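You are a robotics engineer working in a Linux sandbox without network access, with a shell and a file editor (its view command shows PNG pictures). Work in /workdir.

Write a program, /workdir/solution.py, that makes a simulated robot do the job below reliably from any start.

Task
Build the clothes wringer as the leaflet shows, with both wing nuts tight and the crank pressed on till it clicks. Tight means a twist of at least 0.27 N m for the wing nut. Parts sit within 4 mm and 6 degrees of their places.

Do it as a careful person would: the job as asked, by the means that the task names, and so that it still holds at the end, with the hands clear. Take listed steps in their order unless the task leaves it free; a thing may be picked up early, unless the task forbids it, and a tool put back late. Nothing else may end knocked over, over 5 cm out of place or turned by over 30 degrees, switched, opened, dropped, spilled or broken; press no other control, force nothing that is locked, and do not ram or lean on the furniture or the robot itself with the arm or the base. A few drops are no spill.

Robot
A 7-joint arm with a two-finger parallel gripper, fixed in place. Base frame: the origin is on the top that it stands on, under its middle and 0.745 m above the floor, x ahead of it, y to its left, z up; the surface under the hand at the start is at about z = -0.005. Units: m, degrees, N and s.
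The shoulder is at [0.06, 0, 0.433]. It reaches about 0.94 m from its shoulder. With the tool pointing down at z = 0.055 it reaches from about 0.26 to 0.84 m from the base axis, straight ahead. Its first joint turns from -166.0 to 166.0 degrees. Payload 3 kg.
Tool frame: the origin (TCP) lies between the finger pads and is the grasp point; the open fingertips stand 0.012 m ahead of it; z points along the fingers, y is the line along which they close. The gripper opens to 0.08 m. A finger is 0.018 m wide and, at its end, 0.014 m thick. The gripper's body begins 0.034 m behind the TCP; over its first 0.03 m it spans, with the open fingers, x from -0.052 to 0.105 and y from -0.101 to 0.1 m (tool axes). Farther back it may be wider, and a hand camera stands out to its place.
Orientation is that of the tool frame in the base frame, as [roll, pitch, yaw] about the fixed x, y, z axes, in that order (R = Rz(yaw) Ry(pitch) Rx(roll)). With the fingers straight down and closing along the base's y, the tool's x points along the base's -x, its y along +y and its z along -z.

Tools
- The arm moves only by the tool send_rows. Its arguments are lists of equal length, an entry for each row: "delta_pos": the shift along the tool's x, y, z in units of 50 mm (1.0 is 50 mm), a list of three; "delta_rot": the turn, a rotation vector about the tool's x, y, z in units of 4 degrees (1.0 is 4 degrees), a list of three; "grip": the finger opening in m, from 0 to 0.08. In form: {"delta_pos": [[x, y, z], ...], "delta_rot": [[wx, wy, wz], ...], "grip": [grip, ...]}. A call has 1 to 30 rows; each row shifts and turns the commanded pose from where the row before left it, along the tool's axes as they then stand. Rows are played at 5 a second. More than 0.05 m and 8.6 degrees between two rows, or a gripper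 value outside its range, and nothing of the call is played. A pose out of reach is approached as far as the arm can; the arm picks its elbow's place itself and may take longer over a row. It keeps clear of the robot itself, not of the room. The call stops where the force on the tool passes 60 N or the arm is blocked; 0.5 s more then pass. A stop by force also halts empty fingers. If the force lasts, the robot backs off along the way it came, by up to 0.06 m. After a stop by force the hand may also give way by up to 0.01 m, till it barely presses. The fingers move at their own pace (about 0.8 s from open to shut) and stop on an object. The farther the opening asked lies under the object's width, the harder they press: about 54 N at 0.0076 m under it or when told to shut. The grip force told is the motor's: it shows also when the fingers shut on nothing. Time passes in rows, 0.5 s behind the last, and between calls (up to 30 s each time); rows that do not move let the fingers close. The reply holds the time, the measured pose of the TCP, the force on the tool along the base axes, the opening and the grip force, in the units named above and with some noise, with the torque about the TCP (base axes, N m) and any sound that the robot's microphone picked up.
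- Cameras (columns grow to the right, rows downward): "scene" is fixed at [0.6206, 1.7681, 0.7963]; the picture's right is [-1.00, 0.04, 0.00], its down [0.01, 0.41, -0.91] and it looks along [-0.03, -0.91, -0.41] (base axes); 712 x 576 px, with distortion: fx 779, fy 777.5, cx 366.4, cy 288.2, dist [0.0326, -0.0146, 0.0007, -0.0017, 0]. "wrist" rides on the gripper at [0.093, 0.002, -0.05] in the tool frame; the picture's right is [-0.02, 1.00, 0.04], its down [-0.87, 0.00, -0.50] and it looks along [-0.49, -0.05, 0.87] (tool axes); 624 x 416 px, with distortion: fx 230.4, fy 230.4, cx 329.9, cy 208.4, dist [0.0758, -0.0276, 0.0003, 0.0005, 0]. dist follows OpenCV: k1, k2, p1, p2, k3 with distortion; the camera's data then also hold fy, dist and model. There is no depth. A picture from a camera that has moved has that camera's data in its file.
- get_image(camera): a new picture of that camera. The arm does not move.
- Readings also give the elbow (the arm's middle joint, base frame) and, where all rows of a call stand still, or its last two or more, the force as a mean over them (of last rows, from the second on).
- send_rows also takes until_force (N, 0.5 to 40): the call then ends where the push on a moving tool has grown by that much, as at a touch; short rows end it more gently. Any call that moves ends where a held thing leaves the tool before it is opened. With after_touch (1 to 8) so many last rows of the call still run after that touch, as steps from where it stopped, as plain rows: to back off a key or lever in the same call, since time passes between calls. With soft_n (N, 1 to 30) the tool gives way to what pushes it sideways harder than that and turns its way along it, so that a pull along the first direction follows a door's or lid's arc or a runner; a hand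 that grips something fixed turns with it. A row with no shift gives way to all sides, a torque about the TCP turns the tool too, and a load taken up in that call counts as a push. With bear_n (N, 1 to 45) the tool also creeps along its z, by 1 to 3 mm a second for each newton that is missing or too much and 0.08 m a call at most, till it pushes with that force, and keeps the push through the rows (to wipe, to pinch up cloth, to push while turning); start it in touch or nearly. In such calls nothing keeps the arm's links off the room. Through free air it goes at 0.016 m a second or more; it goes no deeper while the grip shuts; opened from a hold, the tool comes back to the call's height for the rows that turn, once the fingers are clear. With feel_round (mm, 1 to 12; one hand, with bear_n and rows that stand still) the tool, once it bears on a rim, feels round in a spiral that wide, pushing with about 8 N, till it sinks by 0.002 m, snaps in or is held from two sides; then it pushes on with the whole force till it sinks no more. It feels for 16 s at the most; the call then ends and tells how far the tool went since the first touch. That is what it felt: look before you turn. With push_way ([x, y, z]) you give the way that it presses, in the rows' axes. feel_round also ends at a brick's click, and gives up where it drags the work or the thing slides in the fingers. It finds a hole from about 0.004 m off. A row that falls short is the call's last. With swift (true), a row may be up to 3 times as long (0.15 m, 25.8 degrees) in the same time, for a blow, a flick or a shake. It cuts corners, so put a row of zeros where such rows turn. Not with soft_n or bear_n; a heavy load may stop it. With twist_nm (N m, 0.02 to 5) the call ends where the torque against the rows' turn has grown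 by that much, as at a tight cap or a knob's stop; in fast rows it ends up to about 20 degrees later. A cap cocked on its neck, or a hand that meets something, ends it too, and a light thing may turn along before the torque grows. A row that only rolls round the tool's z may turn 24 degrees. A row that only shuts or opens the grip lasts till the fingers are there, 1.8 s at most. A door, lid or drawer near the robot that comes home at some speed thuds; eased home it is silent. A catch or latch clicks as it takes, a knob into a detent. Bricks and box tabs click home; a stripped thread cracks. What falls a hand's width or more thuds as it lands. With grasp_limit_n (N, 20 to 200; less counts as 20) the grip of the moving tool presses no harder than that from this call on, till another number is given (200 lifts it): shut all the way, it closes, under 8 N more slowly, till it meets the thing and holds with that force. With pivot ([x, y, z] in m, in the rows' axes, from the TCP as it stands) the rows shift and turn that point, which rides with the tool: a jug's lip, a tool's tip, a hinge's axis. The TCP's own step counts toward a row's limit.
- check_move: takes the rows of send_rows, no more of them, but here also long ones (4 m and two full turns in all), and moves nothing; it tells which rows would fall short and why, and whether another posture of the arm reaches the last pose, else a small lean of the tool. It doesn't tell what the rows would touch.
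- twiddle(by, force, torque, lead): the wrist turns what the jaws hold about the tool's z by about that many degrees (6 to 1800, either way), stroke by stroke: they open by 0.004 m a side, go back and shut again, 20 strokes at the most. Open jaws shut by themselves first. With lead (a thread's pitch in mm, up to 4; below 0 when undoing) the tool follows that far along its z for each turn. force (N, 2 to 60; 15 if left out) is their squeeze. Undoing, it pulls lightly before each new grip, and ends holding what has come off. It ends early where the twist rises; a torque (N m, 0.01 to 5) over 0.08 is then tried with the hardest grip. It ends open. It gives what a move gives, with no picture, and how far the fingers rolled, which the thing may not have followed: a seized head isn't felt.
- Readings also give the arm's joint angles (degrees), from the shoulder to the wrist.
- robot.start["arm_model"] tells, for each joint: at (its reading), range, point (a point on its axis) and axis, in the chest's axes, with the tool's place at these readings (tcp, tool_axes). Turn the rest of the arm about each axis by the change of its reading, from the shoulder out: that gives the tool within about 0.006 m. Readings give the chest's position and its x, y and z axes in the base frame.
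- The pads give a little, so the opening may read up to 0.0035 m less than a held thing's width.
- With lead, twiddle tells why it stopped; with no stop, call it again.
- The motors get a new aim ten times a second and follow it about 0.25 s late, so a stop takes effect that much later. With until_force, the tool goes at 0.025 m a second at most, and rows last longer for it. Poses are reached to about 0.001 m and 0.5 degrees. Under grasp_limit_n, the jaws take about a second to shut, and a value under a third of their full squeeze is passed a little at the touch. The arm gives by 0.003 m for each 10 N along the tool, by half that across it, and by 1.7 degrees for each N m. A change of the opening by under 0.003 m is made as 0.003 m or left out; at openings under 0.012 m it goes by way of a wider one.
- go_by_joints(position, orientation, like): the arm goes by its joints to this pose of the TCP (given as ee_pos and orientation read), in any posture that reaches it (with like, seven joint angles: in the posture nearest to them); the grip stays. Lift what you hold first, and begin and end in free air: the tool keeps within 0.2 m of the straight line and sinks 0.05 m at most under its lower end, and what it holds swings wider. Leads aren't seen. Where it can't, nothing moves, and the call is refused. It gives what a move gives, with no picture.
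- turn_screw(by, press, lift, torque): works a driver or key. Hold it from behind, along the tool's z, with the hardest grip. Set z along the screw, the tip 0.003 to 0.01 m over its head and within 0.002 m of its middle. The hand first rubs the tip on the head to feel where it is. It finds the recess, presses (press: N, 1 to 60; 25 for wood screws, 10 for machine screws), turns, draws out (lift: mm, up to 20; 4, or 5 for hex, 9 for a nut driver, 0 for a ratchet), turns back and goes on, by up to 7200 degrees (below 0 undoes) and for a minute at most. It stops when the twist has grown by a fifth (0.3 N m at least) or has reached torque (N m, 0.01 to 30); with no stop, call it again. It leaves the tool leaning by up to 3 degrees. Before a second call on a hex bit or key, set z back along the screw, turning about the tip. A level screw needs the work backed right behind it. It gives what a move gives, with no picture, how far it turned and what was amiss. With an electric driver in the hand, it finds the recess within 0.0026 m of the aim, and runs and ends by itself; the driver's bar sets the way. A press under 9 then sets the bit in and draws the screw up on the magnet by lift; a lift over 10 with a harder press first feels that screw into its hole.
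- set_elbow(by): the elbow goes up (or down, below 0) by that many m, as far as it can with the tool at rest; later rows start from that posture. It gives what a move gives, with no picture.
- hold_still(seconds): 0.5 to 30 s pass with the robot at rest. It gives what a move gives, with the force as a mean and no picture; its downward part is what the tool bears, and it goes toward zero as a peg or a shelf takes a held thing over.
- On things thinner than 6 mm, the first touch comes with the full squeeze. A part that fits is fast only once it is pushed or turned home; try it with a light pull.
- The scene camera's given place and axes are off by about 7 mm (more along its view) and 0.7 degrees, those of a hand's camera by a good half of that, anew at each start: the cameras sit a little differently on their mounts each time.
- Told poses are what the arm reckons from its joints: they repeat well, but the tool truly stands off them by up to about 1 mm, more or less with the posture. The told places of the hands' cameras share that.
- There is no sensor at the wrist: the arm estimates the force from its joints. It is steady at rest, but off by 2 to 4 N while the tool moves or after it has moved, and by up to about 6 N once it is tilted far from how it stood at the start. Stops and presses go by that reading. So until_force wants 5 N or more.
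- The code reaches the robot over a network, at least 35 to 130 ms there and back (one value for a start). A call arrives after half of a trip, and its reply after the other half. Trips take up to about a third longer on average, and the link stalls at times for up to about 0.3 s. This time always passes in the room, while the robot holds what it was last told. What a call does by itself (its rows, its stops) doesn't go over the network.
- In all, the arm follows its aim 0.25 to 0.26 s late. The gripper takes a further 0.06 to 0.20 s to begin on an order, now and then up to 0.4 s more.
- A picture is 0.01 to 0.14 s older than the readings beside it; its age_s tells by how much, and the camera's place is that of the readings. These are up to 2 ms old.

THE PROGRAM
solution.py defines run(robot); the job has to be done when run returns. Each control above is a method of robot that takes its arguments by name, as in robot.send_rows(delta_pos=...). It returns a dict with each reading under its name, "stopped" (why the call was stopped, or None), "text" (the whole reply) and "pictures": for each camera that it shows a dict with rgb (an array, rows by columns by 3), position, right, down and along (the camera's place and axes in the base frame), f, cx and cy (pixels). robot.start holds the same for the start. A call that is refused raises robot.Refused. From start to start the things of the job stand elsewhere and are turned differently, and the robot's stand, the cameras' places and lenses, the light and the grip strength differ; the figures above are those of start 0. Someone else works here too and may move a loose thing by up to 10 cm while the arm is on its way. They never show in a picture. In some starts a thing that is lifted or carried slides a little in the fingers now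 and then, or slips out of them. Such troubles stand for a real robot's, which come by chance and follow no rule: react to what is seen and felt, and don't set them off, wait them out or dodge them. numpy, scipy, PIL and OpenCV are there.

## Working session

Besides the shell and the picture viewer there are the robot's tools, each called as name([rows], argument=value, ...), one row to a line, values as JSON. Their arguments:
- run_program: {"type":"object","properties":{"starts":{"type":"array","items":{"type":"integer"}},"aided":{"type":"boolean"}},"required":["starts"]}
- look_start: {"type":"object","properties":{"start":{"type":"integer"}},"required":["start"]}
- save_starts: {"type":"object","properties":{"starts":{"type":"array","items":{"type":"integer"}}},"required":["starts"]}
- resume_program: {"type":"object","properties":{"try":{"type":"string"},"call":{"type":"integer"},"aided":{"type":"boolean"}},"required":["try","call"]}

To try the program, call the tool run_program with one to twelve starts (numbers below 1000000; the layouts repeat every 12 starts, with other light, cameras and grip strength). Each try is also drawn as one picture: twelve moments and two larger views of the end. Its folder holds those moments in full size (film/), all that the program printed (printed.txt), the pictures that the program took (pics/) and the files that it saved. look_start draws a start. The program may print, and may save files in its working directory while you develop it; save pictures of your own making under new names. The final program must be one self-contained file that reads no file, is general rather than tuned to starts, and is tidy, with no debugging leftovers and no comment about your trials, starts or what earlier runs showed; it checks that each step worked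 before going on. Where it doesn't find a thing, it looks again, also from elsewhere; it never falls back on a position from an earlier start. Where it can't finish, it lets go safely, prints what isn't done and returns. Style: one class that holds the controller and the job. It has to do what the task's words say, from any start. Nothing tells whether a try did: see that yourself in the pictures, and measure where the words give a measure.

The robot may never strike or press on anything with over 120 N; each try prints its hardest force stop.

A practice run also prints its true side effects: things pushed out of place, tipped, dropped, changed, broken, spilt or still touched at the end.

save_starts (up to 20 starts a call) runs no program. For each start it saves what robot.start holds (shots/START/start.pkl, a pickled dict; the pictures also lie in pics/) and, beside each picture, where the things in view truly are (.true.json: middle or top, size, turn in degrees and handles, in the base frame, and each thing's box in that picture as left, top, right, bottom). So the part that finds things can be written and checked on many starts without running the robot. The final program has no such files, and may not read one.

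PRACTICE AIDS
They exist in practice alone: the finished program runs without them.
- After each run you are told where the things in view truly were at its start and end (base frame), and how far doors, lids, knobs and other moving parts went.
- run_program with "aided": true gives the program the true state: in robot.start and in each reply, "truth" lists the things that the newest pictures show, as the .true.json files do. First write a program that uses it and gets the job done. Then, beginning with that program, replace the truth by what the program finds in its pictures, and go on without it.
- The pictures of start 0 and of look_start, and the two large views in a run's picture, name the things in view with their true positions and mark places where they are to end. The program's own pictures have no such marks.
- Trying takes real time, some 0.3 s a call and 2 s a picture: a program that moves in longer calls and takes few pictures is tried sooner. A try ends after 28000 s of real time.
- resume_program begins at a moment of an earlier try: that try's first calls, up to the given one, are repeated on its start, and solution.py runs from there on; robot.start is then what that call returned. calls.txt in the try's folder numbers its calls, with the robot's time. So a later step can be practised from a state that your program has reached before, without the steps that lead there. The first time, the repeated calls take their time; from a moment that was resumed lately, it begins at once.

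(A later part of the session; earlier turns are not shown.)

```bash
cd /workdir && cat src/e_arm.py src/f_see.py
```

```text
# Stances for looking over the table: x, y, z (mm, frame axes), the camera's heading and its added dip (degrees).
SURVEY = [(-110, -10, 220, 200, 25), (-290, -60, 200, 200, 0), (-320, -70, 220, 270, 5), (-20, -40, 220, 270, 10),
          (-70, -20, 220, 360, -10), (180, -130, 215, 380, 25), (360, -150, 140, 360, 15), (360, 30, 140, 360, 15),
          (400, -60, 140, 270, 15), (240, 20, 150, 270, 15), (250, -170, 140, 270, 15), (370, -130, 140, 200, 15),
          (300, 20, 150, 190, 15)]
HEIGHTS = (0.05, 0.08, 0.11, 0.15, 0.19, 0.22, 0.25, 0.28, 0.32)  # at which the tool may cross the table


class WringerBuilder:
    """The arm's controller and the job."""

    def __init__(self, robot):
        self.robot = robot
        self.reply = self.tool = self.joints = self.opening = None
        self.parts, self.steps, self.shunned, self.mirages = [], [], [], []
        self.held = self.hold = self.width = self.frame = self.site = None
        self.heard, self.rounds = "", 0
        self.note(robot.start)
        self.aim, self.grip = self.tool, min(self.opening, 0.08)
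        model = robot.start["arm_model"]
        joints = np.array(model["point"]) + robot.start["chest position"]
        self.shoulder = joints[1]
        self.upper_arm, self.forearm = norm(joints[3] - joints[1]), norm(joints[4] - joints[3])
        wrist = np.array(model["tool_axes"]) @ (np.array(model["point"][4]) - model["tcp"])
        self.wrist_aside, self.wrist_back = norm(wrist[:2]), -wrist[2]
        self.forearm_bend = np.radians(angle(joints[4] - joints[3], model["axis"][4]))
        self.roll_middle = np.mean(model["range"][6])
        self.mount = inverse(self.tool) @ make_view(robot.start["pictures"]["wrist"]).told
        self.lens = np.eye(4)
        self.grey = np.log(np.full(3, 128, np.float32))
        self.finger, self.palm = solid(*finger_shape(), step=3), solid(*palm_shape(self.mount[:3, 3]), step=12)
        self.wrist = solid(*wrist_shape(), step=20)
        self.scale = 1.0

    # ------------------------------------------------------------ the arm

    def note(self, reply):
        self.reply = reply
        self.tool = pose(Rotation.from_euler("xyz", reply["orientation"], degrees=True).as_matrix(), reply["ee_pos"])
        self.joints, self.opening = np.array(reply["joint angles"]), reply["opening"]
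        self.heard += "".join(line for line in reply["text"].splitlines() if line.startswith("heard"))
        if self.held and (self.opening < self.width / 2 or "left the tool" in (reply["stopped"] or "")):
            log("DROPPED", self.held.kind.name, self.opening, self.width)  # DEV
            self.held.T, self.held.near, self.held = None, self.tool[:3, 3], None

    def posture(self, T):
        """The arm with its elbow up and the tool at T, for one pose or an array of them."""
        x, z = T[..., :3, 0], T[..., :3, 2]
        knuckle = T[..., :3, 3] - z * self.wrist_back - self.shoulder
        inward = unit(z * dot(knuckle, z)[..., None] - knuckle)
        span = knuckle + inward * self.wrist_aside
        length, out = np.sqrt(dot(span, span)), unit(span * [1, 1, 0])
        cosine = (length ** 2 + self.forearm ** 2 - self.upper_arm ** 2) / (2 * length * self.forearm)
        dip = (np.arccos(np.clip(cosine, -1, 1)) - np.arcsin(span[..., 2] / length) + self.forearm_bend)[..., None]
        axis, level = out * np.cos(dip) - EZ * np.sin(dip), np.cross(EZ, out)
        roll = np.degrees(np.arctan2(dot(np.cross(inward, x), z), dot(inward, x))) - self.roll_middle
        return Record(wrist=span + self.shoulder, axis=axis, roll=(roll + 180) % 360 - 180,
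                      bend=np.degrees(np.arcsin(dot(np.cross(axis, z), level))), aside=dot(z, level),
                      spare=self.upper_arm + self.forearm - length)

    def lean_and_heading(self, T):
        """A tool pose as a lean from straight down and a heading, counted the way that the last joint can turn."""
        lean = swing(-EZ, T[:3, 2])
        x = lean[:3, :3].T @ T[:3, 0]
        heading = np.degrees(np.arctan2(-x[1], -x[0]))
        out = T[:3, 3] - T[:3, 2] * self.wrist_back - self.shoulder
        near = np.degrees(np.arctan2(out[1], out[0])) - self.posture(T).roll - self.roll_middle
        return rotvec(lean), (heading - near + 180) % 360 - 180 + near

    def between(self, A, B, step, swivel):
        """Tool poses from A to B, at most step metres and swivel degrees apart, easing in and out."""
        (lean_a, heading_a), (lean_b, heading_b) = self.lean_and_heading(A), self.lean_and_heading(B)
        sweep = abs(heading_b - heading_a) + np.degrees(norm(lean_b - lean_a))
        count = max(1, int(np.ceil(max(norm(B[:3, 3] - A[:3, 3]) / step, sweep / swivel))))
        pace = np.ones(count) if count < 3 else np.r_[0.4, np.ones(count), 0.4]
        return [pose(rotation(lean_a + (lean_b - lean_a) * u), A[:3, 3] + (B[:3, 3] - A[:3, 3]) * u)
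                @ turn(EZ, heading_a + (heading_b - heading_a) * u) @ turn(EY, 180) for u in np.cumsum(pace) / pace.sum()]

    def play(self, poses, **options):
        """Sends the tool through the poses, one row each."""
        for first in range(0, len(poses), 30):
            batch = [rounded(T) for T in poses[first:first + 30]]
            rows = [inverse(a) @ b for a, b in zip([rounded(self.aim)] + batch, batch)]
            self.note(self.robot.send_rows(delta_pos=[(row[:3, 3] / 0.05).round(7).tolist() for row in rows],
                                           delta_rot=[(np.degrees(rotvec(row)) / 4).round(7).tolist() for row in rows],
                                           grip=[float(self.grip)] * len(rows), **options))
            self.aim = batch[-1]
            log("  play", len(rows), options or "", "at", self.where(), "err", (self.tool[:3, 3] - self.aim[:3, 3]) / MM, round(turn_between(self.tool, self.aim), 2), self.reply["ft_force"], "open", self.opening, "q", self.joints.round().tolist(), self.reply["stopped"] or "")  # DEV
            if self.reply["stopped"]:
                self.aim = self.tool
                return False
        return True

    def move(self, *goals, step=0.04, swivel=8.0, rest=0):
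        """Moves through free air by way of the given poses; tells whether the tool arrived."""
        poses = []
        for a, b in zip((self.aim,) + goals, goals):
            poses += self.between(a, b, step, swivel)
        self.play(poses + poses[-1:] * rest)
        miss = inverse(self.aim) @ self.tool
        share = 1.0 if norm(miss[:3, 3]) > 2 * MM or turn_between(miss, np.eye(4)) > 1 else 0.2 * (len(poses) > 3)
        self.aim = self.aim @ pose(rotation(rotvec(miss) * share), miss[:3, 3] * share)
        return norm(self.tool[:3, 3] - goals[-1][:3, 3]) < 6 * MM and turn_between(self.tool, goals[-1]) < 3

    def steer(self, goal, step=0.004, rest=1, **options):
        """A short move that also makes up for what the tool now stands off its aim."""
        return self.play((poses := self.between(self.aim, goal @ inverse(self.tool) @ self.aim, step, 3.0))
                         + poses[-1:] * rest, **options)

    def feel(self, goal, force, step=0.004):
        """Steers to a pose until something stands in the way; gives the distance that is left."""
        left, held = np.inf, self.held
        while not self.steer(goal, step, until_force=force) and self.held is held:
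            before, left = left, norm((self.tool - goal)[:3, 3])
            if left < 1.5 * MM or left > before - MM:
                break
        return norm((self.tool - goal)[:3, 3])

    def set_grip(self, opening, **options):
        self.grip = float(np.clip(opening, 0, 0.08))
        self.play([self.aim] * 2, **options)

    def picture(self):
        """A new view from the hand's camera, which also tells the tool's pose more finely than the readings."""
        picture = self.robot.get_image(camera="wrist")["pictures"]["wrist"]
        view = make_view(picture)
        view.T, view.tool, view.opening = view.told @ self.lens, view.told @ inverse(self.mount), self.opening
        self.balance(view)
        view.id = keep_shot(picture, self)  # DEV
        return view

    def stance(self, x, y, z, heading, pitch=0.0):
        """A tool pose over the board's point (mm): the camera looks along heading, and further down by pitch."""
        return self.site @ at_mm(x, y, z) @ turn(EZ, heading) @ turn(EY, 180 + pitch)

    # ------------------------------------------------------------ finding things

    def spot(self, x, y, z):
        """A pose in the axes that the frame had at first, from mm at the kit's nominal size."""
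        return self.site @ shift(np.array([x, y, z]) * self.scale * MM)

    def set_scene(self, frame):
        """Builds the solids of the kit and of all that stands round the frame."""
        self.frame = self.site = frame
        self.kinds = kit(self.scale, self.palm)
        self.stand = (solid(*frame_shape(), step=4, scale=self.scale), frame)
        self.rests = (solid(*rests_shape(), step=4, scale=self.scale), frame)
        self.board = (solid([box(*BOARD_X, *BOARD_Y, -40, BOARD_TOP)], step=50, scale=self.scale), frame)
        self.table = (solid([box(-900, 900, -900, 900, -90, TABLE_TOP)], step=900, scale=self.scale), frame)
        self.fixed = [self.table, self.board, self.stand, self.rests, (solid(*robot_shape(), step=15), np.eye(4)),
                      (solid(*backdrop_shape(), step=15), frame)]
        self.floors = frame[2, 3] + np.array([TABLE_TOP, BOARD_TOP, 7.4]) * self.scale * MM

    def sight_frame(self, picture):
        """The frame's rough pose from the scene camera: the green thing on the table."""
        view, s = make_view(picture), solid(*frame_shape(), step=5)
        r, g, b = np.moveaxis(np.log(cv2.GaussianBlur(view.rgb.astype(np.float32), (0, 0), 1) + 8), 2, 0)
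        _, _, stats, centres = cv2.connectedComponentsWithStats(((g - r > 0.3) & (g - b > 0.08)).astype(np.uint8))
        eye, found = view.T[:3, 3], []
        for k in np.argsort(-stats[1:, 4])[:30] + 1:
            ray = view.T[:3, :3] @ camera_rays(view, centres[k])[0]
            place = (eye + ray * (0.04 - eye[2]) / ray[2]) * [1, 1, 0.1]
            if ray[2] < 0 and 0.25 < norm(place) < 0.85 and len(found) < 250:
                found += [best_shift(s, shift(place) @ turn(EZ, a), [view], grid(0.07, 0.005), 3, most=150)
                          for a in range(0, 360, 4)]
        if not found:
            return None
        return refine(s, max(found, key=lambda f: f[0])[1], [view], (5, 4, 3, 2, 1.3),
                      slack=(np.eye(3), (50, 50, 0.1, 0.02, 0.02, 30)))

    def find_frame(self):
        """Finds the frame, and with it the kit's size and the true seat of the hand's camera; gives the views taken."""
        frame = self.sight_frame(self.robot.get_image(camera="scene")["pictures"]["scene"])
        if frame is None:
            return None
        self.set_scene(frame)
        self.move(self.stance(70, -10, 245, 180, -10), rest=1)
        views, s = [self.picture()], self.stand[0]
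        rough = max((best_shift(s, frame @ turn(EZ, a), views, grid(0.06, 0.003, (-0.008, 0, 0.008)), 3, most=150)
                     for a in range(-8, 9, 2)), key=lambda f: f[0])[1]
        rough = refine(s, rough, views, (5, 4, 3, 2, 1.3), slack=(np.eye(3), (50, 50, 50, 0.02, 0.02, 30)))
        self.set_scene(raised(rough, frame[2, 3] - rough[2, 3]))
        views += self.look_from(SURVEY)
        frame, self.scale, self.lens = calibrate(views[:7], rough, 1.0, np.eye(4), (12, 9, 7, 5, 4, 3, 2, 1.5))
        frame, self.scale, self.lens = calibrate(views, frame, self.scale, self.lens, (1.5, 1, 0.7, 0.6, 0.6))
        self.set_scene(frame)
        for view in views:
            self.balance(view)
        log("frame", self.frame[:3, 3] / MM, self.scale, self.lens[:3, 3] / MM, support(*self.stand, views[:7]))  # DEV
        return views if support(*self.stand, views[:7]) > 0.25 else None

    def follow_frame(self, views):
        """Notes where the frame now stands, with all that is fitted to it, if it has been pushed."""
        s, others = self.stand[0], self.scenery()[1:]
        starts = (self.frame, best_shift(s, self.frame, views, grid(0.012, 0.002), 1, others, 150)[1])
        fits = [refine(s, T, views, (4, 3, 2, 1.3, 0.9, 0.6), others, LEVEL) for T in starts]
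        score, T = max(((support(s, T, views, others), T) for T in fits), key=lambda f: f[0])
        change = T @ inverse(self.frame)
        moved = norm(apply(change, self.tool[:3, 3]) - self.tool[:3, 3])
        log("follow", round(support(*self.stand, views, others), 2), round(score, 2), (apply(change, self.tool[:3, 3]) - self.tool[:3, 3]) @ self.frame[:3, :3] / MM, round(turn_between(T, self.frame), 2))  # DEV
        if moved > MM and score > max(0.3, 1.25 * support(*self.stand, views, others)):
            log("FRAME MOVED")  # DEV
            for thing in self.steps + [part for part in self.parts if part.seat]:
                thing.T = change @ thing.T
            self.frame = T
            self.fixed[2] = self.stand = (s, T)

    def look_from(self, stances):
        """Pictures from those of the stances that the arm can take."""
        return [self.picture() for stance in stances if self.travel(self.stance(*stance))]

    def balance(self, view):
        """Notes where the view shows the hand and the board, and the board's colour in it."""
        view.free = ~np.any([silhouette(view, s, T, 2) for s, T in self.hand(view.tool, view.opening)], axis=0)
        x, y = np.meshgrid(np.linspace(*BOARD_X, 80), np.linspace(*BOARD_Y, 30))
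        pixels = project(view, apply(self.site, np.stack([x, y, 0 * x], -1) * self.scale * MM))
        rim = np.vstack([pixels[0], pixels[:, -1], pixels[-1, ::-1], pixels[::-1, 0]])
        view.board = cv2.fillPoly(np.zeros(view.free.shape, np.uint8), [np.clip(rim, -1e6, 1e6).astype(np.int32)], 1)
        shown = pixels[in_sight(view, pixels)]
        if len(shown) > 60:
            self.grey = np.log(np.median(sample(view.rgb, shown), axis=0) + 8).astype(np.float32)
        view.grey = self.grey

    def scenery(self, but=None):
        """All that can hide something: (solid, pose) pairs."""
        return [self.stand] + [(p.kind.solid, self.tool @ self.hold if p is self.held else p.T)
                               for p in self.parts if p is not but and p.T is not None]

    def likely_places(self, kind, views, others, count):
        """The places where the pictures agree most on something of the kind's colour that isn't known yet."""
        x, y = np.meshgrid(np.arange(-600, 620, 4.0), np.arange(-258, 260, 4.0))
        best = np.zeros(x.shape)
        for z in (8, 24) if kind.large else (0, 9, 17):
            points = apply(self.site, np.stack([x, y, 0 * x + z], -1) * MM)
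            votes, weights = np.zeros(x.shape), np.full(x.shape, 0.15)
            for view in views:
                pixels = project(view, points)
                weight = in_sight(view, pixels) * np.minimum(0.22 / np.linalg.norm(points - view.T[:3, 3], axis=2), 1) ** 3
                unknown = 1 - sample(covered(view, others).astype(np.uint8), pixels)
                votes += weight * unknown * sample(colour_map(view, kind.colour.split()[0]), pixels) / 255
                weights += weight * (0.3 + 0.7 * unknown)
            open_table = ((y < 112) | (x > 170)) & (np.linalg.norm(points[..., :2], axis=2) > 0.21)
            near, wide = (ndimage.gaussian_filter((votes / weights) ** 2 * open_table, kind.solid.radius / MM / k,
                                                  mode="constant") for k in (12, 5))
            best = np.maximum(best, near - 0.8 * wide)
        peaks = np.argwhere((best == ndimage.maximum_filter(best, 5)) & (best > max(0.01, 0.15 * best.max())))
        return [points[i, j] for i, j in sorted(peaks, key=lambda p: -best[p[0], p[1]])[:count]]

    def merit(self, kind, T, views, others):
        """How well the edges and the colour in the pictures bear out a part of this kind at pose T."""
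        s, inside, around = kind.solid, [], []
        for view in views:
            colour = colour_map(view, kind.colour) * ~covered(view, others)
            inside.append(colour[silhouette(view, s, T) & view.free])
            around.append(colour[silhouette(view, s, T, 7) & ~silhouette(view, s, T, 3) & view.free])
        fill, spill = (sum(c.sum(dtype=float) for c in cs) / 255 / (sum(map(len, cs)) + 1) for cs in (inside, around))
        self.terms = (round(support(s, T, views, others), 2), round(float(fill), 2), round(float(spill), 2))  # DEV
        return support(s, T, views, others) * min(1, 0.3 + 2.5 * fill) + 0.25 * (fill - spill)

    def settle(self, kind, T, views, others):
        """Lays a part that is seen nearly flat on the table, the board or a batten exactly so, if that fits as well."""
        s = kind.solid
        down = nearest_rest(kind, T)
        flat, best = about(apply(T, s.middle), swing(down, -EZ)) @ T, (support(s, T, views, others) - 0.05, T)
        for floor, (under, _) in zip(self.floors, (self.table, self.board, self.rests)):
            laid = shift(EZ * (floor - apply(flat, s.corners)[:, 2].min())) @ flat
            if abs(laid[2, 3] - flat[2, 3]) < 7 * MM and angle(down, -EZ) < 25:
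                laid = refine(s, laid, views, (2, 1.3, 0.9, 0.6), others, LEVEL)
                local = apply(inverse(self.site) @ laid, s.points)
                clear = min(distance(thing[0], local).min() for thing in (self.board, self.rests)) > -1.5 * MM
                if clear and distance(under, local).min() < 1.5 * MM:
                    best = max(best, (support(s, laid, views, others), laid), key=lambda found: found[0])
        return best[1]

    def fit_at(self, kind, place, views, others):
        """The merit and pose of the best fit of a loose part near a place."""
        s, views = kind.solid, views_of(place, kind.solid.radius, views)
        if len(views) < 2:
            return 0.0, None
        reach = max(0.009, s.radius * (0.8 if kind.name == "crank" else 0.45))
        rough = rough_poses(kind, place, views[:4], others, reach, np.linspace(self.floors[0], self.floors[2], 5))
        T = polish(s, [T for _, T in rough[:6]], views, others + [self.board])[1]
        T = T if kind.large else self.settle(kind, T, views, others + [self.board])
        middle = apply(T, s.middle)
        inside = any(distance(other, apply(inverse(P), middle)[None])[0] < 0 for other, P in others + [self.rests])
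        if inside or angle(nearest_rest(kind, T), -EZ) > 40:
            return 0.0, None
        return self.merit(kind, T, views, others), T

    def search(self, kind, views):
        """Finds the missing parts of a kind in the pictures, anywhere on the table."""
        others, count = self.scenery(), 3 if kind.large else 5 if kind.colour in ("red", "yellow") else 9
        found = [self.fit_at(kind, place, views, others) for place in self.likely_places(kind, views, others, count)]
        found = sorted((f for f in found if f[0] > 0), key=lambda f: -f[0])
        found = [f for f in found if f[0] > 0.7 or all(norm(apply(f[1], kind.solid.middle) - place) > 8 * MM
                                                       for name, place in self.mirages if name == kind.name)]
        self.found = list(found)  # DEV
        for part in self.parts:
            if part.kind is kind and part.T is None and found and found[0][0] > (0.58 if kind.large else 0.45):
                part.T = found[0][1]
                middle = apply(part.T, kind.solid.middle)
                found = [f for f in found if norm(apply(f[1], kind.solid.middle) - middle) > 13 * MM]

    def look_round(self, place, height, count=4):
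        """Pictures of a place from several sides, from that height over it or from as much higher as there is room."""
        x, y, z = apply(inverse(self.site), place) / MM
        stances = [next((T for up in range(0, 200, 25) if self.strain(T := self.stance(x, y, z + height + up, heading)) < 8
                         and self.room(T) >= FREE_AIR), None) for heading in (190, 270, 350, 90, 230, 310)]
        now = self.lean_and_heading(self.aim)[1]
        stances = sorted([T for T in stances if T is not None][:count], key=lambda T: self.lean_and_heading(T)[1])
        if stances and now > np.mean([self.lean_and_heading(T)[1] for T in stances]):
            stances.reverse()
        return [self.picture() for T in stances if self.travel(T)]

    def lose(self, part):
        """Notes that a part is not where it was thought to be."""
        log("LOST", part.kind.name)  # DEV
        part.near = apply(part.T, part.kind.solid.middle)
        part.T = part.seat = None
        self.mirages.append((part.kind.name, part.near))

    def review(self, views, but=None):
        """Checks the loose parts that the pictures should show plainly."""
        for part in self.parts:
            if part is not but and not part.seat and part.T is not None:
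                s, others = part.kind.solid, self.scenery(part)
                middle = apply(part.T, s.middle)
                plain = [view for view in views_of(middle, s.radius, views, 3) if norm(view.T[:3, 3] - middle) < 0.2 + 3 * s.radius
                         and (in_sight(view, project(view, points := apply(part.T, s.points[::3])))
                              & unblocked(view, points, others + [self.board])).mean() > 0.7]
                if plain:  # DEV
                    log("  review", part.kind.name, len(plain), round(self.merit(part.kind, part.T, plain, others), 2), self.terms)  # DEV
                if plain and self.merit(part.kind, part.T, plain, others) < 0.25 and self.refit(part, part.T, plain)[0] < 0.35:
                    self.lose(part)

    def refit(self, part, T, views):
        """The merit and pose of a part that should lie within a few millimetres of T."""
        others = self.scenery(part) + [self.board]
        found = refine(part.kind.solid, T, views, (4, 3, 2, 1.3, 0.9, 0.6), others, (np.eye(3), (3, 3, 2, 4, 4, 6)))
        found = unspun(part.kind, self.settle(part.kind, found, views, others), T)
        return self.merit(part.kind, found, views, others[:-1]), found

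    def hunt(self, kind=None):
        """Looks for lost parts round where they last were; for one of the given kind, also all over the table."""
        def seek(views):
            self.review(views)
            for other in self.kinds.values():
                if any(p.kind is other and p.T is None for p in self.parts):
                    self.search(other, views)
                    log("SEEK", other.name, len(views), [(round(f[0], 2), apply(inverse(self.site), f[1][:3, 3]) / MM) for f in self.found[:3]])  # DEV

        for part in self.parts:
            if part.T is None and part.near is not None:
                self.grip = 0.08
                place, part.near = np.r_[part.near[:2], self.floors[1]], None
                seek(self.look_round(place, 200 if part.kind.large else 125))
        if kind and not self.loose(kind):
            self.grip, self.rounds = 0.08, self.rounds + 1
            aside = 35 * turn(EZ, 130 * self.rounds)[:2, 0]
            seek(self.look_from([(x + aside[0], y + aside[1], *rest) for x, y, *rest in SURVEY]))

    def loose(self, kind):
        """The parts of a kind that have been seen and are not fitted yet."""
        return [part for part in self.parts if part.kind is kind and not part.seat and part.T is not None]
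```

```bash
cd /workdir && cat src/g_plan.py
```

```text
    # ------------------------------------------------------------ planning

    def hand(self, T, opening):
        """The palm and both fingers as (solid, pose) pairs."""
        out = shift(EY * opening / 2)
        return [(self.palm, T), (self.finger, T @ out), (self.finger, T @ np.diag([-1, -1, 1, 1]) @ out)]

    def obstacles(self, but=None):
        return self.fixed + self.scenery(but)[1:]

    def strain(self, T):
        """How awkward tool poses are for the arm; infinite where they can't be taken."""
        arm, lean = self.posture(T), np.degrees(np.arccos(np.clip(-T[..., 2, 2], -1, 1)))
        cost = (lean / 60 + 3 * above(np.abs(arm.roll), 130, 180) ** 2 + 6 * above(arm.bend, 25, -25) ** 2
                + 2 * arm.aside ** 2 + 2 * above(arm.spare, 0.04, 0.005) ** 2 + 3 * above(arm.spare, 0.39, 0.425))
        return np.where((lean < 72) & (arm.spare > 0.005) & (arm.spare < 0.425) & (arm.bend > -25), cost, np.inf)

    def crowding(self, T, opening, things):
        """How tight the hand stands among things; infinite where it touches them."""
        arm, cost = self.posture(T), 0.0
        wrist = (self.wrist, shift(arm.wrist) @ swing(EZ, arm.axis))
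        if any(gap(wrist, thing, FREE_AIR) < FREE_AIR for thing in things):
            return np.inf
        for piece, least, ample in zip(self.hand(T, opening), (2.5, 0.4, 0.4), (10, 4, 4)):
            for thing in things:
                room = gap(piece, thing, ample * MM) / MM
                if room < least:
                    return np.inf
                on_floor = piece[0] is self.finger and (thing is self.table or thing is self.board)
                cost += (0.1 if on_floor else 1.2) * ((ample - room) / (ample - least)) ** 2
        return cost

    def room(self, T):
        """How far the hand and what it holds keep from everything at tool pose T, up to the width of free air."""
        moving = self.hand(T, max(self.grip, self.opening))
        moving += [(self.held.kind.solid, T @ self.hold)] if self.held else []
        return min(gap(piece, thing, FREE_AIR) for thing in self.obstacles(self.held) for piece in moving)

    def way_out(self, T):
        """The nearest pose in free air that the tool reaches from T in a straight line, or None."""
        least = min(self.room(T) - 0.5 * MM, 2 * MM)
        ahead, front = self.frame[:3, 0], -self.frame[:3, 1]
        for way in (backward(T), -T[:3, 2], unit(front + EZ / 3), unit(ahead + EZ / 3), unit(EZ / 3 - front)):
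            for length in np.arange(0, 0.17, 0.005):
                room = self.room(P := shift(way * length) @ T)
                if room < least:
                    break
                if room >= FREE_AIR and all(self.room(raised(P, up)) > 6 * MM for up in np.arange(0.015, 0.21 - P[2, 3], 0.015)):
                    return P
        return None

    def route(self, start, end):
        """Poses that lead from one pose in free air to another: up as far as needed, across, and down."""
        ends = [[T] + [raised(T, height - T[2, 3]) for height in HEIGHTS if height > T[2, 3] + 0.01] for T in (start, end)]
        lowest = self.floors[1] + min(0.1, norm((end - start)[:2, 3]))
        ways = sorted(([a, b] for a in ends[0] for b in ends[1] if min(a[2, 3], b[2, 3]) > lowest),
                      key=lambda way: way[0][2, 3] + way[1][2, 3])
        for by_front in (False, True):
            for way in ways:
                if by_front:
                    heading = np.mean([self.lean_and_heading(T)[1] for T in way])
                    front = shift(np.r_[self.spot(170, -140, 0)[:2, 3], max(T[2, 3] for T in way)])
                    way.insert(1, front @ turn(EZ, heading) @ turn(EY, 180))
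                poses = [T for a, b in zip(way, way[1:]) for T in self.between(a, b, 0.02, 10)]
                arm = self.posture(np.array(poses))
                if arm.spare.min() > 0.002 and arm.bend.min() > min(0, arm.bend[0] - 5, arm.bend[-1] - 5) and all(
                        self.room(T) > FREE_AIR - MM for first in (2, 0, 3, 1) for T in poses[first::4]):
                    return way
        return None

    def travel(self, goal):
        """Goes to a tool pose, over and around things and feeling its way in; tells whether the tool arrived."""
        start, end = self.way_out(self.aim), self.way_out(goal)
        if start is None:
            log("NO WAY OUT")  # DEV
            self.feel(raised(self.tool, max(0, self.frame[2, 3] + 0.25 - self.tool[2, 3])), 10)
            start = self.aim
        way = None if end is None else self.route(start, end)
        log("travel", apply(inverse(self.frame), goal[:3, 3]) / MM, way and [int(T[2, 3] / MM) for T in way], end is None)  # DEV
        if way is None:
            return False
        way = [start] + way + [end]
        way = [b for a, b in zip([self.aim] + way, way) if not np.allclose(a, b)] or [end]
        return self.move(*way, rest=1) and (np.allclose(end, goal) or self.feel(goal, 10) < 3 * MM)

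    def seat_goals(self, seat):
        """Where a part may be let go for a seat: in it, or a little above, from where it slides home."""
        return [Record(T=about(raised(T, drop * MM)[:3, 3], turn(self.frame[:3, 0], tilt)) @ raised(T, drop * MM),
                       seat=seat, drop=drop * MM, cost=drop / 6 + abs(tilt) / 8)
                for T in lookalikes(seat.kind, seat.T) for drop in seat.drops for tilt in seat.tilts]

    def berths(self, part, things):
        """Poses in which a part can rest on free places of the board."""
        kind, s = part.kind, part.kind.solid
        points = np.array([self.spot(x, y, BOARD_TOP)[:3, 3] for x in range(-340, 380, 20) for y in range(-180, 60, 20)])
        room = np.min([distance(other, apply(inverse(P), points + EZ * 5 * MM)) for other, P in things[2:]], axis=0)
        beside = distance(self.stand[0], apply(inverse(self.frame), points))
        costs = (4 * above(room, 0.08, 0) ** 2 + 2 * above(beside, 0.13, 0.05) + np.linalg.norm(points - part.T[:3, 3], axis=1)
                 + 6 * np.abs(np.linalg.norm(points, axis=1) - 0.6))
        chosen, found = [], []
        for k in np.argsort(costs):
            if len(chosen) < 3 + 3 * kind.large and all(norm(points[k] - points[other]) > 0.07 for other in chosen):
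                chosen.append(k)
                found += [(costs[k] + 3 * (down[2] > -0.9), T) for down, period in kind.rests for heading in range(0, period, 30)
                          if all(gap((s, T := shift(points[k]) @ turn(EZ, heading) @ resting(s, down)), thing, 0.01) >= 0.01
                                 for thing in things[2:])]
        return found

    def berth_goals(self, kind, T, cost):
        """Where a part may be let go to rest at T: there, or tipped so little that it settles there."""
        s = kind.solid
        floor = apply(T, s.corners)[:, 2].min()
        tilts = (0,) if kind.large or T[2, 2] < 0.99 else (0, 8, -8) if s.half[2] > 0.02 else (0, 9, -9, 18, -18)
        tipped = [(P @ turn(axis, tilt), tilt) for P in lookalikes(kind, T) for tilt in tilts
                  for axis in (EY, EX)[:2 if tilt and not kind.tube else 1]]
        return [Record(T=raised(P, floor + drop - apply(P, s.corners)[:, 2].min()), rest=T, seat=None, drop=drop,
                       cost=cost + abs(tilt) / 8 + drop / MM) for P, tilt in tipped for drop in (0, 3 * MM)[:1 if tilt else 2]]

    def appraise(self, grasp, option, things):
        """What the tightness of taking or letting go a part by a grasp adds to the cost; notes the best opening."""
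        T = option.T @ grasp.G
        shut = self.crowding(T, grasp.width, things)
        shut += (0, 5, np.inf)[min(2, sum(norm((T - P)[:3, 3]) < 0.01 and turn_between(T, P) < 18 for P in self.shunned))]
        if shut == np.inf or hasattr(option, "seat"):
            return shut if shut == np.inf else (shut + self.crowding(T, grasp.width + LET_GO, things)) / 2
        cost, option.opening = min((extra + self.crowding(T, grasp.width + more, things), grasp.width + more)
                                   for more, extra in ((12 * MM, 0), (6 * MM, 0.5)))
        return shut + cost

    def plan(self, part, goals, things, berths=()):
        """The first move on the cheapest way to bring a part to one of the goals, if need be by way of berths.

        Places and grasps are the nodes of a graph; its edges are checked for room only once they lie on the best path.
        """
        kind = part.kind
        grasps = [Record(G=inverse(self.hold), width=self.opening, cost=0, fits=True)] if self.held else kind.grasps
        takes = [[Record(T=P, cost=5) for P in lookalikes(kind, T)] for T in [part.T] + [T for _, T in berths]] + [[]]
        puts = [[]] + [self.berth_goals(kind, T, cost) for cost, T in berths] + [goals]
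        end, holds, edges = len(puts) - 1, np.array([grasp.G for grasp in grasps]), {}
        for place in range(end + 1):
            for options, way in ((takes[place], 1), (puts[place], -1)):
                tools = np.array([option.T for option in options]).reshape(-1, 1, 4, 4) @ holds
                lowest = (tools[..., 2, :3] @ self.palm.corners.T).min(-1) + tools[..., 2, 3]
                costs = np.where(lowest > self.floors[int(0 < place < end)] + 2 * MM, self.strain(tools), np.inf)
                for k, g in np.argwhere((costs < np.inf) & [grasp.fits or not (place == end and goals[0].seat) for grasp in grasps]):
                    cost = costs[k, g] + options[k].cost + (grasps[g].cost if way > 0 else 0.1)
                    edges.setdefault((place, end + 1 + g)[::way], []).append([cost, False, options[k]])
        if self.held:
            edges[0, end + 1] = [[1, True, Record(T=None, opening=None)]]
        weights = np.zeros((end + 1 + len(grasps),) * 2)
        for edge, options in edges.items():
            options.sort(key=lambda option: option[0])
            weights[edge] = options[0][0]
        weights = csr_matrix(weights)
        while True:
            costs, before = dijkstra(weights, indices=0, return_predecessors=True)
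            if costs[end] == np.inf:
                return None
            nodes = [end]
            while nodes[0]:
                nodes.insert(0, before[nodes[0]])
            path = list(zip(nodes, nodes[1:]))
            edge = next((edge for edge in path[:1] + path[:0:-1] if not edges[edge][0][1]), None)
            if edge is None:
                take, put = (edges[edge][0][2] for edge in path[:2])
                return Record(part=part, cost=costs[end], grasp=grasps[nodes[1] - end - 1], T=take.T,
                              opening=take.opening, goal=put, moves=len(path) // 2)
            cost, _, option = edges[edge][0]
            option = Record(**vars(option))
            edges[edge][0] = [cost + self.appraise(grasps[max(edge) - end - 1], option, things), True, option]
            edges[edge].sort(key=lambda option: option[0])
            weights[edge] = edges[edge][0][0]

    def plan_step(self, seat):
        """The best next move for a seat, with any of the loose parts of its kind that have been seen."""
        goals, plans = self.seat_goals(seat), []
        for roundabout in (False, True):
            for part in self.loose(seat.kind):
                things = self.obstacles(part)
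                plans.append(self.plan(part, goals, things, self.berths(part, things) if roundabout else ()))
            best = min(filter(None, plans), key=lambda plan: plan.cost, default=None)
            if best and best.cost < 20:
                break
        return best

    def plan_aside(self, part):
        """The best move that brings a part to a free place."""
        things = self.obstacles(part)
        goals = [goal for cost, T in self.berths(part, things) for goal in self.berth_goals(part.kind, T, cost)]
        if part is self.held and part.kind.large:
            goals.append(Record(T=part.T, rest=part.T, seat=None, drop=0.0, cost=0.0))
        return self.plan(part, goals, things) if goals else None

    def plan_pinch(self, part):
        """A move that gets a small part out of a spot where none of its grasps has room."""
        if part.kind.large:
            return None
        s, things, best = part.kind.solid, self.obstacles(part), None
        places = np.unique([apply(T, s.middle)[:2].round(4) for _, T in self.berths(part, things)], axis=0)
        lowest = np.r_[apply(part.T, s.middle)[:2], apply(part.T, s.corners)[:, 2].min()]
        rests = [shift(np.r_[place, self.floors[1]]) @ turn(EZ, a) @ shift(-lowest) @ part.T
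                 for place in places for a in range(0, 360, 45)]
        for grasp in pinches(s, part.T):
            take, cost = Record(T=part.T), grasp.cost + self.strain(part.T @ grasp.G)
            bound = best.cost if best else np.inf
            if cost < bound and (cost := cost + self.appraise(grasp, take, things)) < bound:
                goals = (Record(T=T, rest=T, seat=None, drop=0.0) for T in sorted(rests, key=lambda T: self.strain(T @ grasp.G)))
                goal = next((goal for goal in goals if self.appraise(grasp, goal, things) < 3), None)
                if goal:
                    best = Record(part=part, cost=cost, grasp=grasp, T=part.T, opening=take.opening, goal=goal, moves=1)
        return best

    def plan_clearing(self, part):
        """A move that takes away a loose neighbour of a part, the nearest that can be taken."""
        near = [(gap((part.kind.solid, part.T), (other.kind.solid, other.T), 0.05), k) for k, other in enumerate(self.parts)
                if other is not part and not other.seat and other.T is not None]
        return next(filter(None, (self.plan_aside(self.parts[k]) for room, k in sorted(near) if room < 0.05)), None)

    def within_reach(self, part, things):
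        """Whether any grasp of a part has room among the things."""
        return any(self.strain(T @ grasp.G) < 6 and self.appraise(grasp, Record(T=T), things) < np.inf
                   for T in lookalikes(part.kind, part.T) for grasp in part.kind.grasps)

    def plan_next(self, seat):
        """The next move toward filling a seat, or None."""
        others = (way(part) for way in (self.plan_aside, self.plan_pinch, self.plan_clearing) for part in self.loose(seat.kind))
        return self.plan_step(seat) or next(filter(None, others), None)

    def seats(self):
        """The leaflet's steps: each part's place, how far above it the part meets its guides, and how to let go."""
        def seat(name, T, entry, drops=(0,), tilts=(0,)):
            return Record(kind=self.kinds[name], T=T, entry=entry * self.scale * MM, drops=drops, tilts=tilts, done=False)

        axle, along = SILL_TOP + 12.6 + SHAFT_RADIUS, turn(EY, 90)
        block, washer = SILL_TOP + 61.6, POST_TOP + BAR_THICK
        ends, studs = [(s * POST_X, 0) for s in SIDES], [(s * POST_X, -s * STUD_Y) for s in SIDES]
        return ([seat("pan", self.spot(0, 0, 10.2), 4)]
                + [seat("fork", self.spot(*xy, SILL_TOP), POST_TOP - SILL_TOP, range(0, 40, 3)) for xy in ends]
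                + [seat("drive roller", self.spot(0, 0, axle) @ along, block - axle + SHAFT_RADIUS),
                   seat("top roller", self.spot(0, 0, axle + 2 * ROLLER_RADIUS) @ along, 10)]
                + [seat("block", self.spot(*xy, block), POST_TOP - block, range(0, 30, 2)) for xy in ends]
                + [seat("spring", self.spot(*xy, block + 14.3), 9.5, (0, 1.5, 3)) for xy in ends]
                + [seat("bar", self.spot(0, 0, POST_TOP), STUD_TOP - POST_TOP)]
                + [seat("washer", self.spot(*xy, washer), STUD_TOP - washer, (1, 3, 5, 7)) for xy in studs]
                + [seat("nut", self.spot(*xy, STUD_TOP - 7.2), 7.2) for xy in studs]
                + [seat("shelf", self.spot(0, PIN_Y, PIN_FOOT), PIN_TOP - PIN_FOOT, (21,), range(14, 42, 2))]
                + [seat("guide", self.spot(s * PIN_X, PIN_Y, PIN_FOOT + 8.4), PIN_TOP - PIN_FOOT - 8.4, (0, 2, 4, 6))
                   for s in SIDES]
                + [seat("crank", self.spot(DRIVE_END - 17, 0, axle) @ along, 19)])
```

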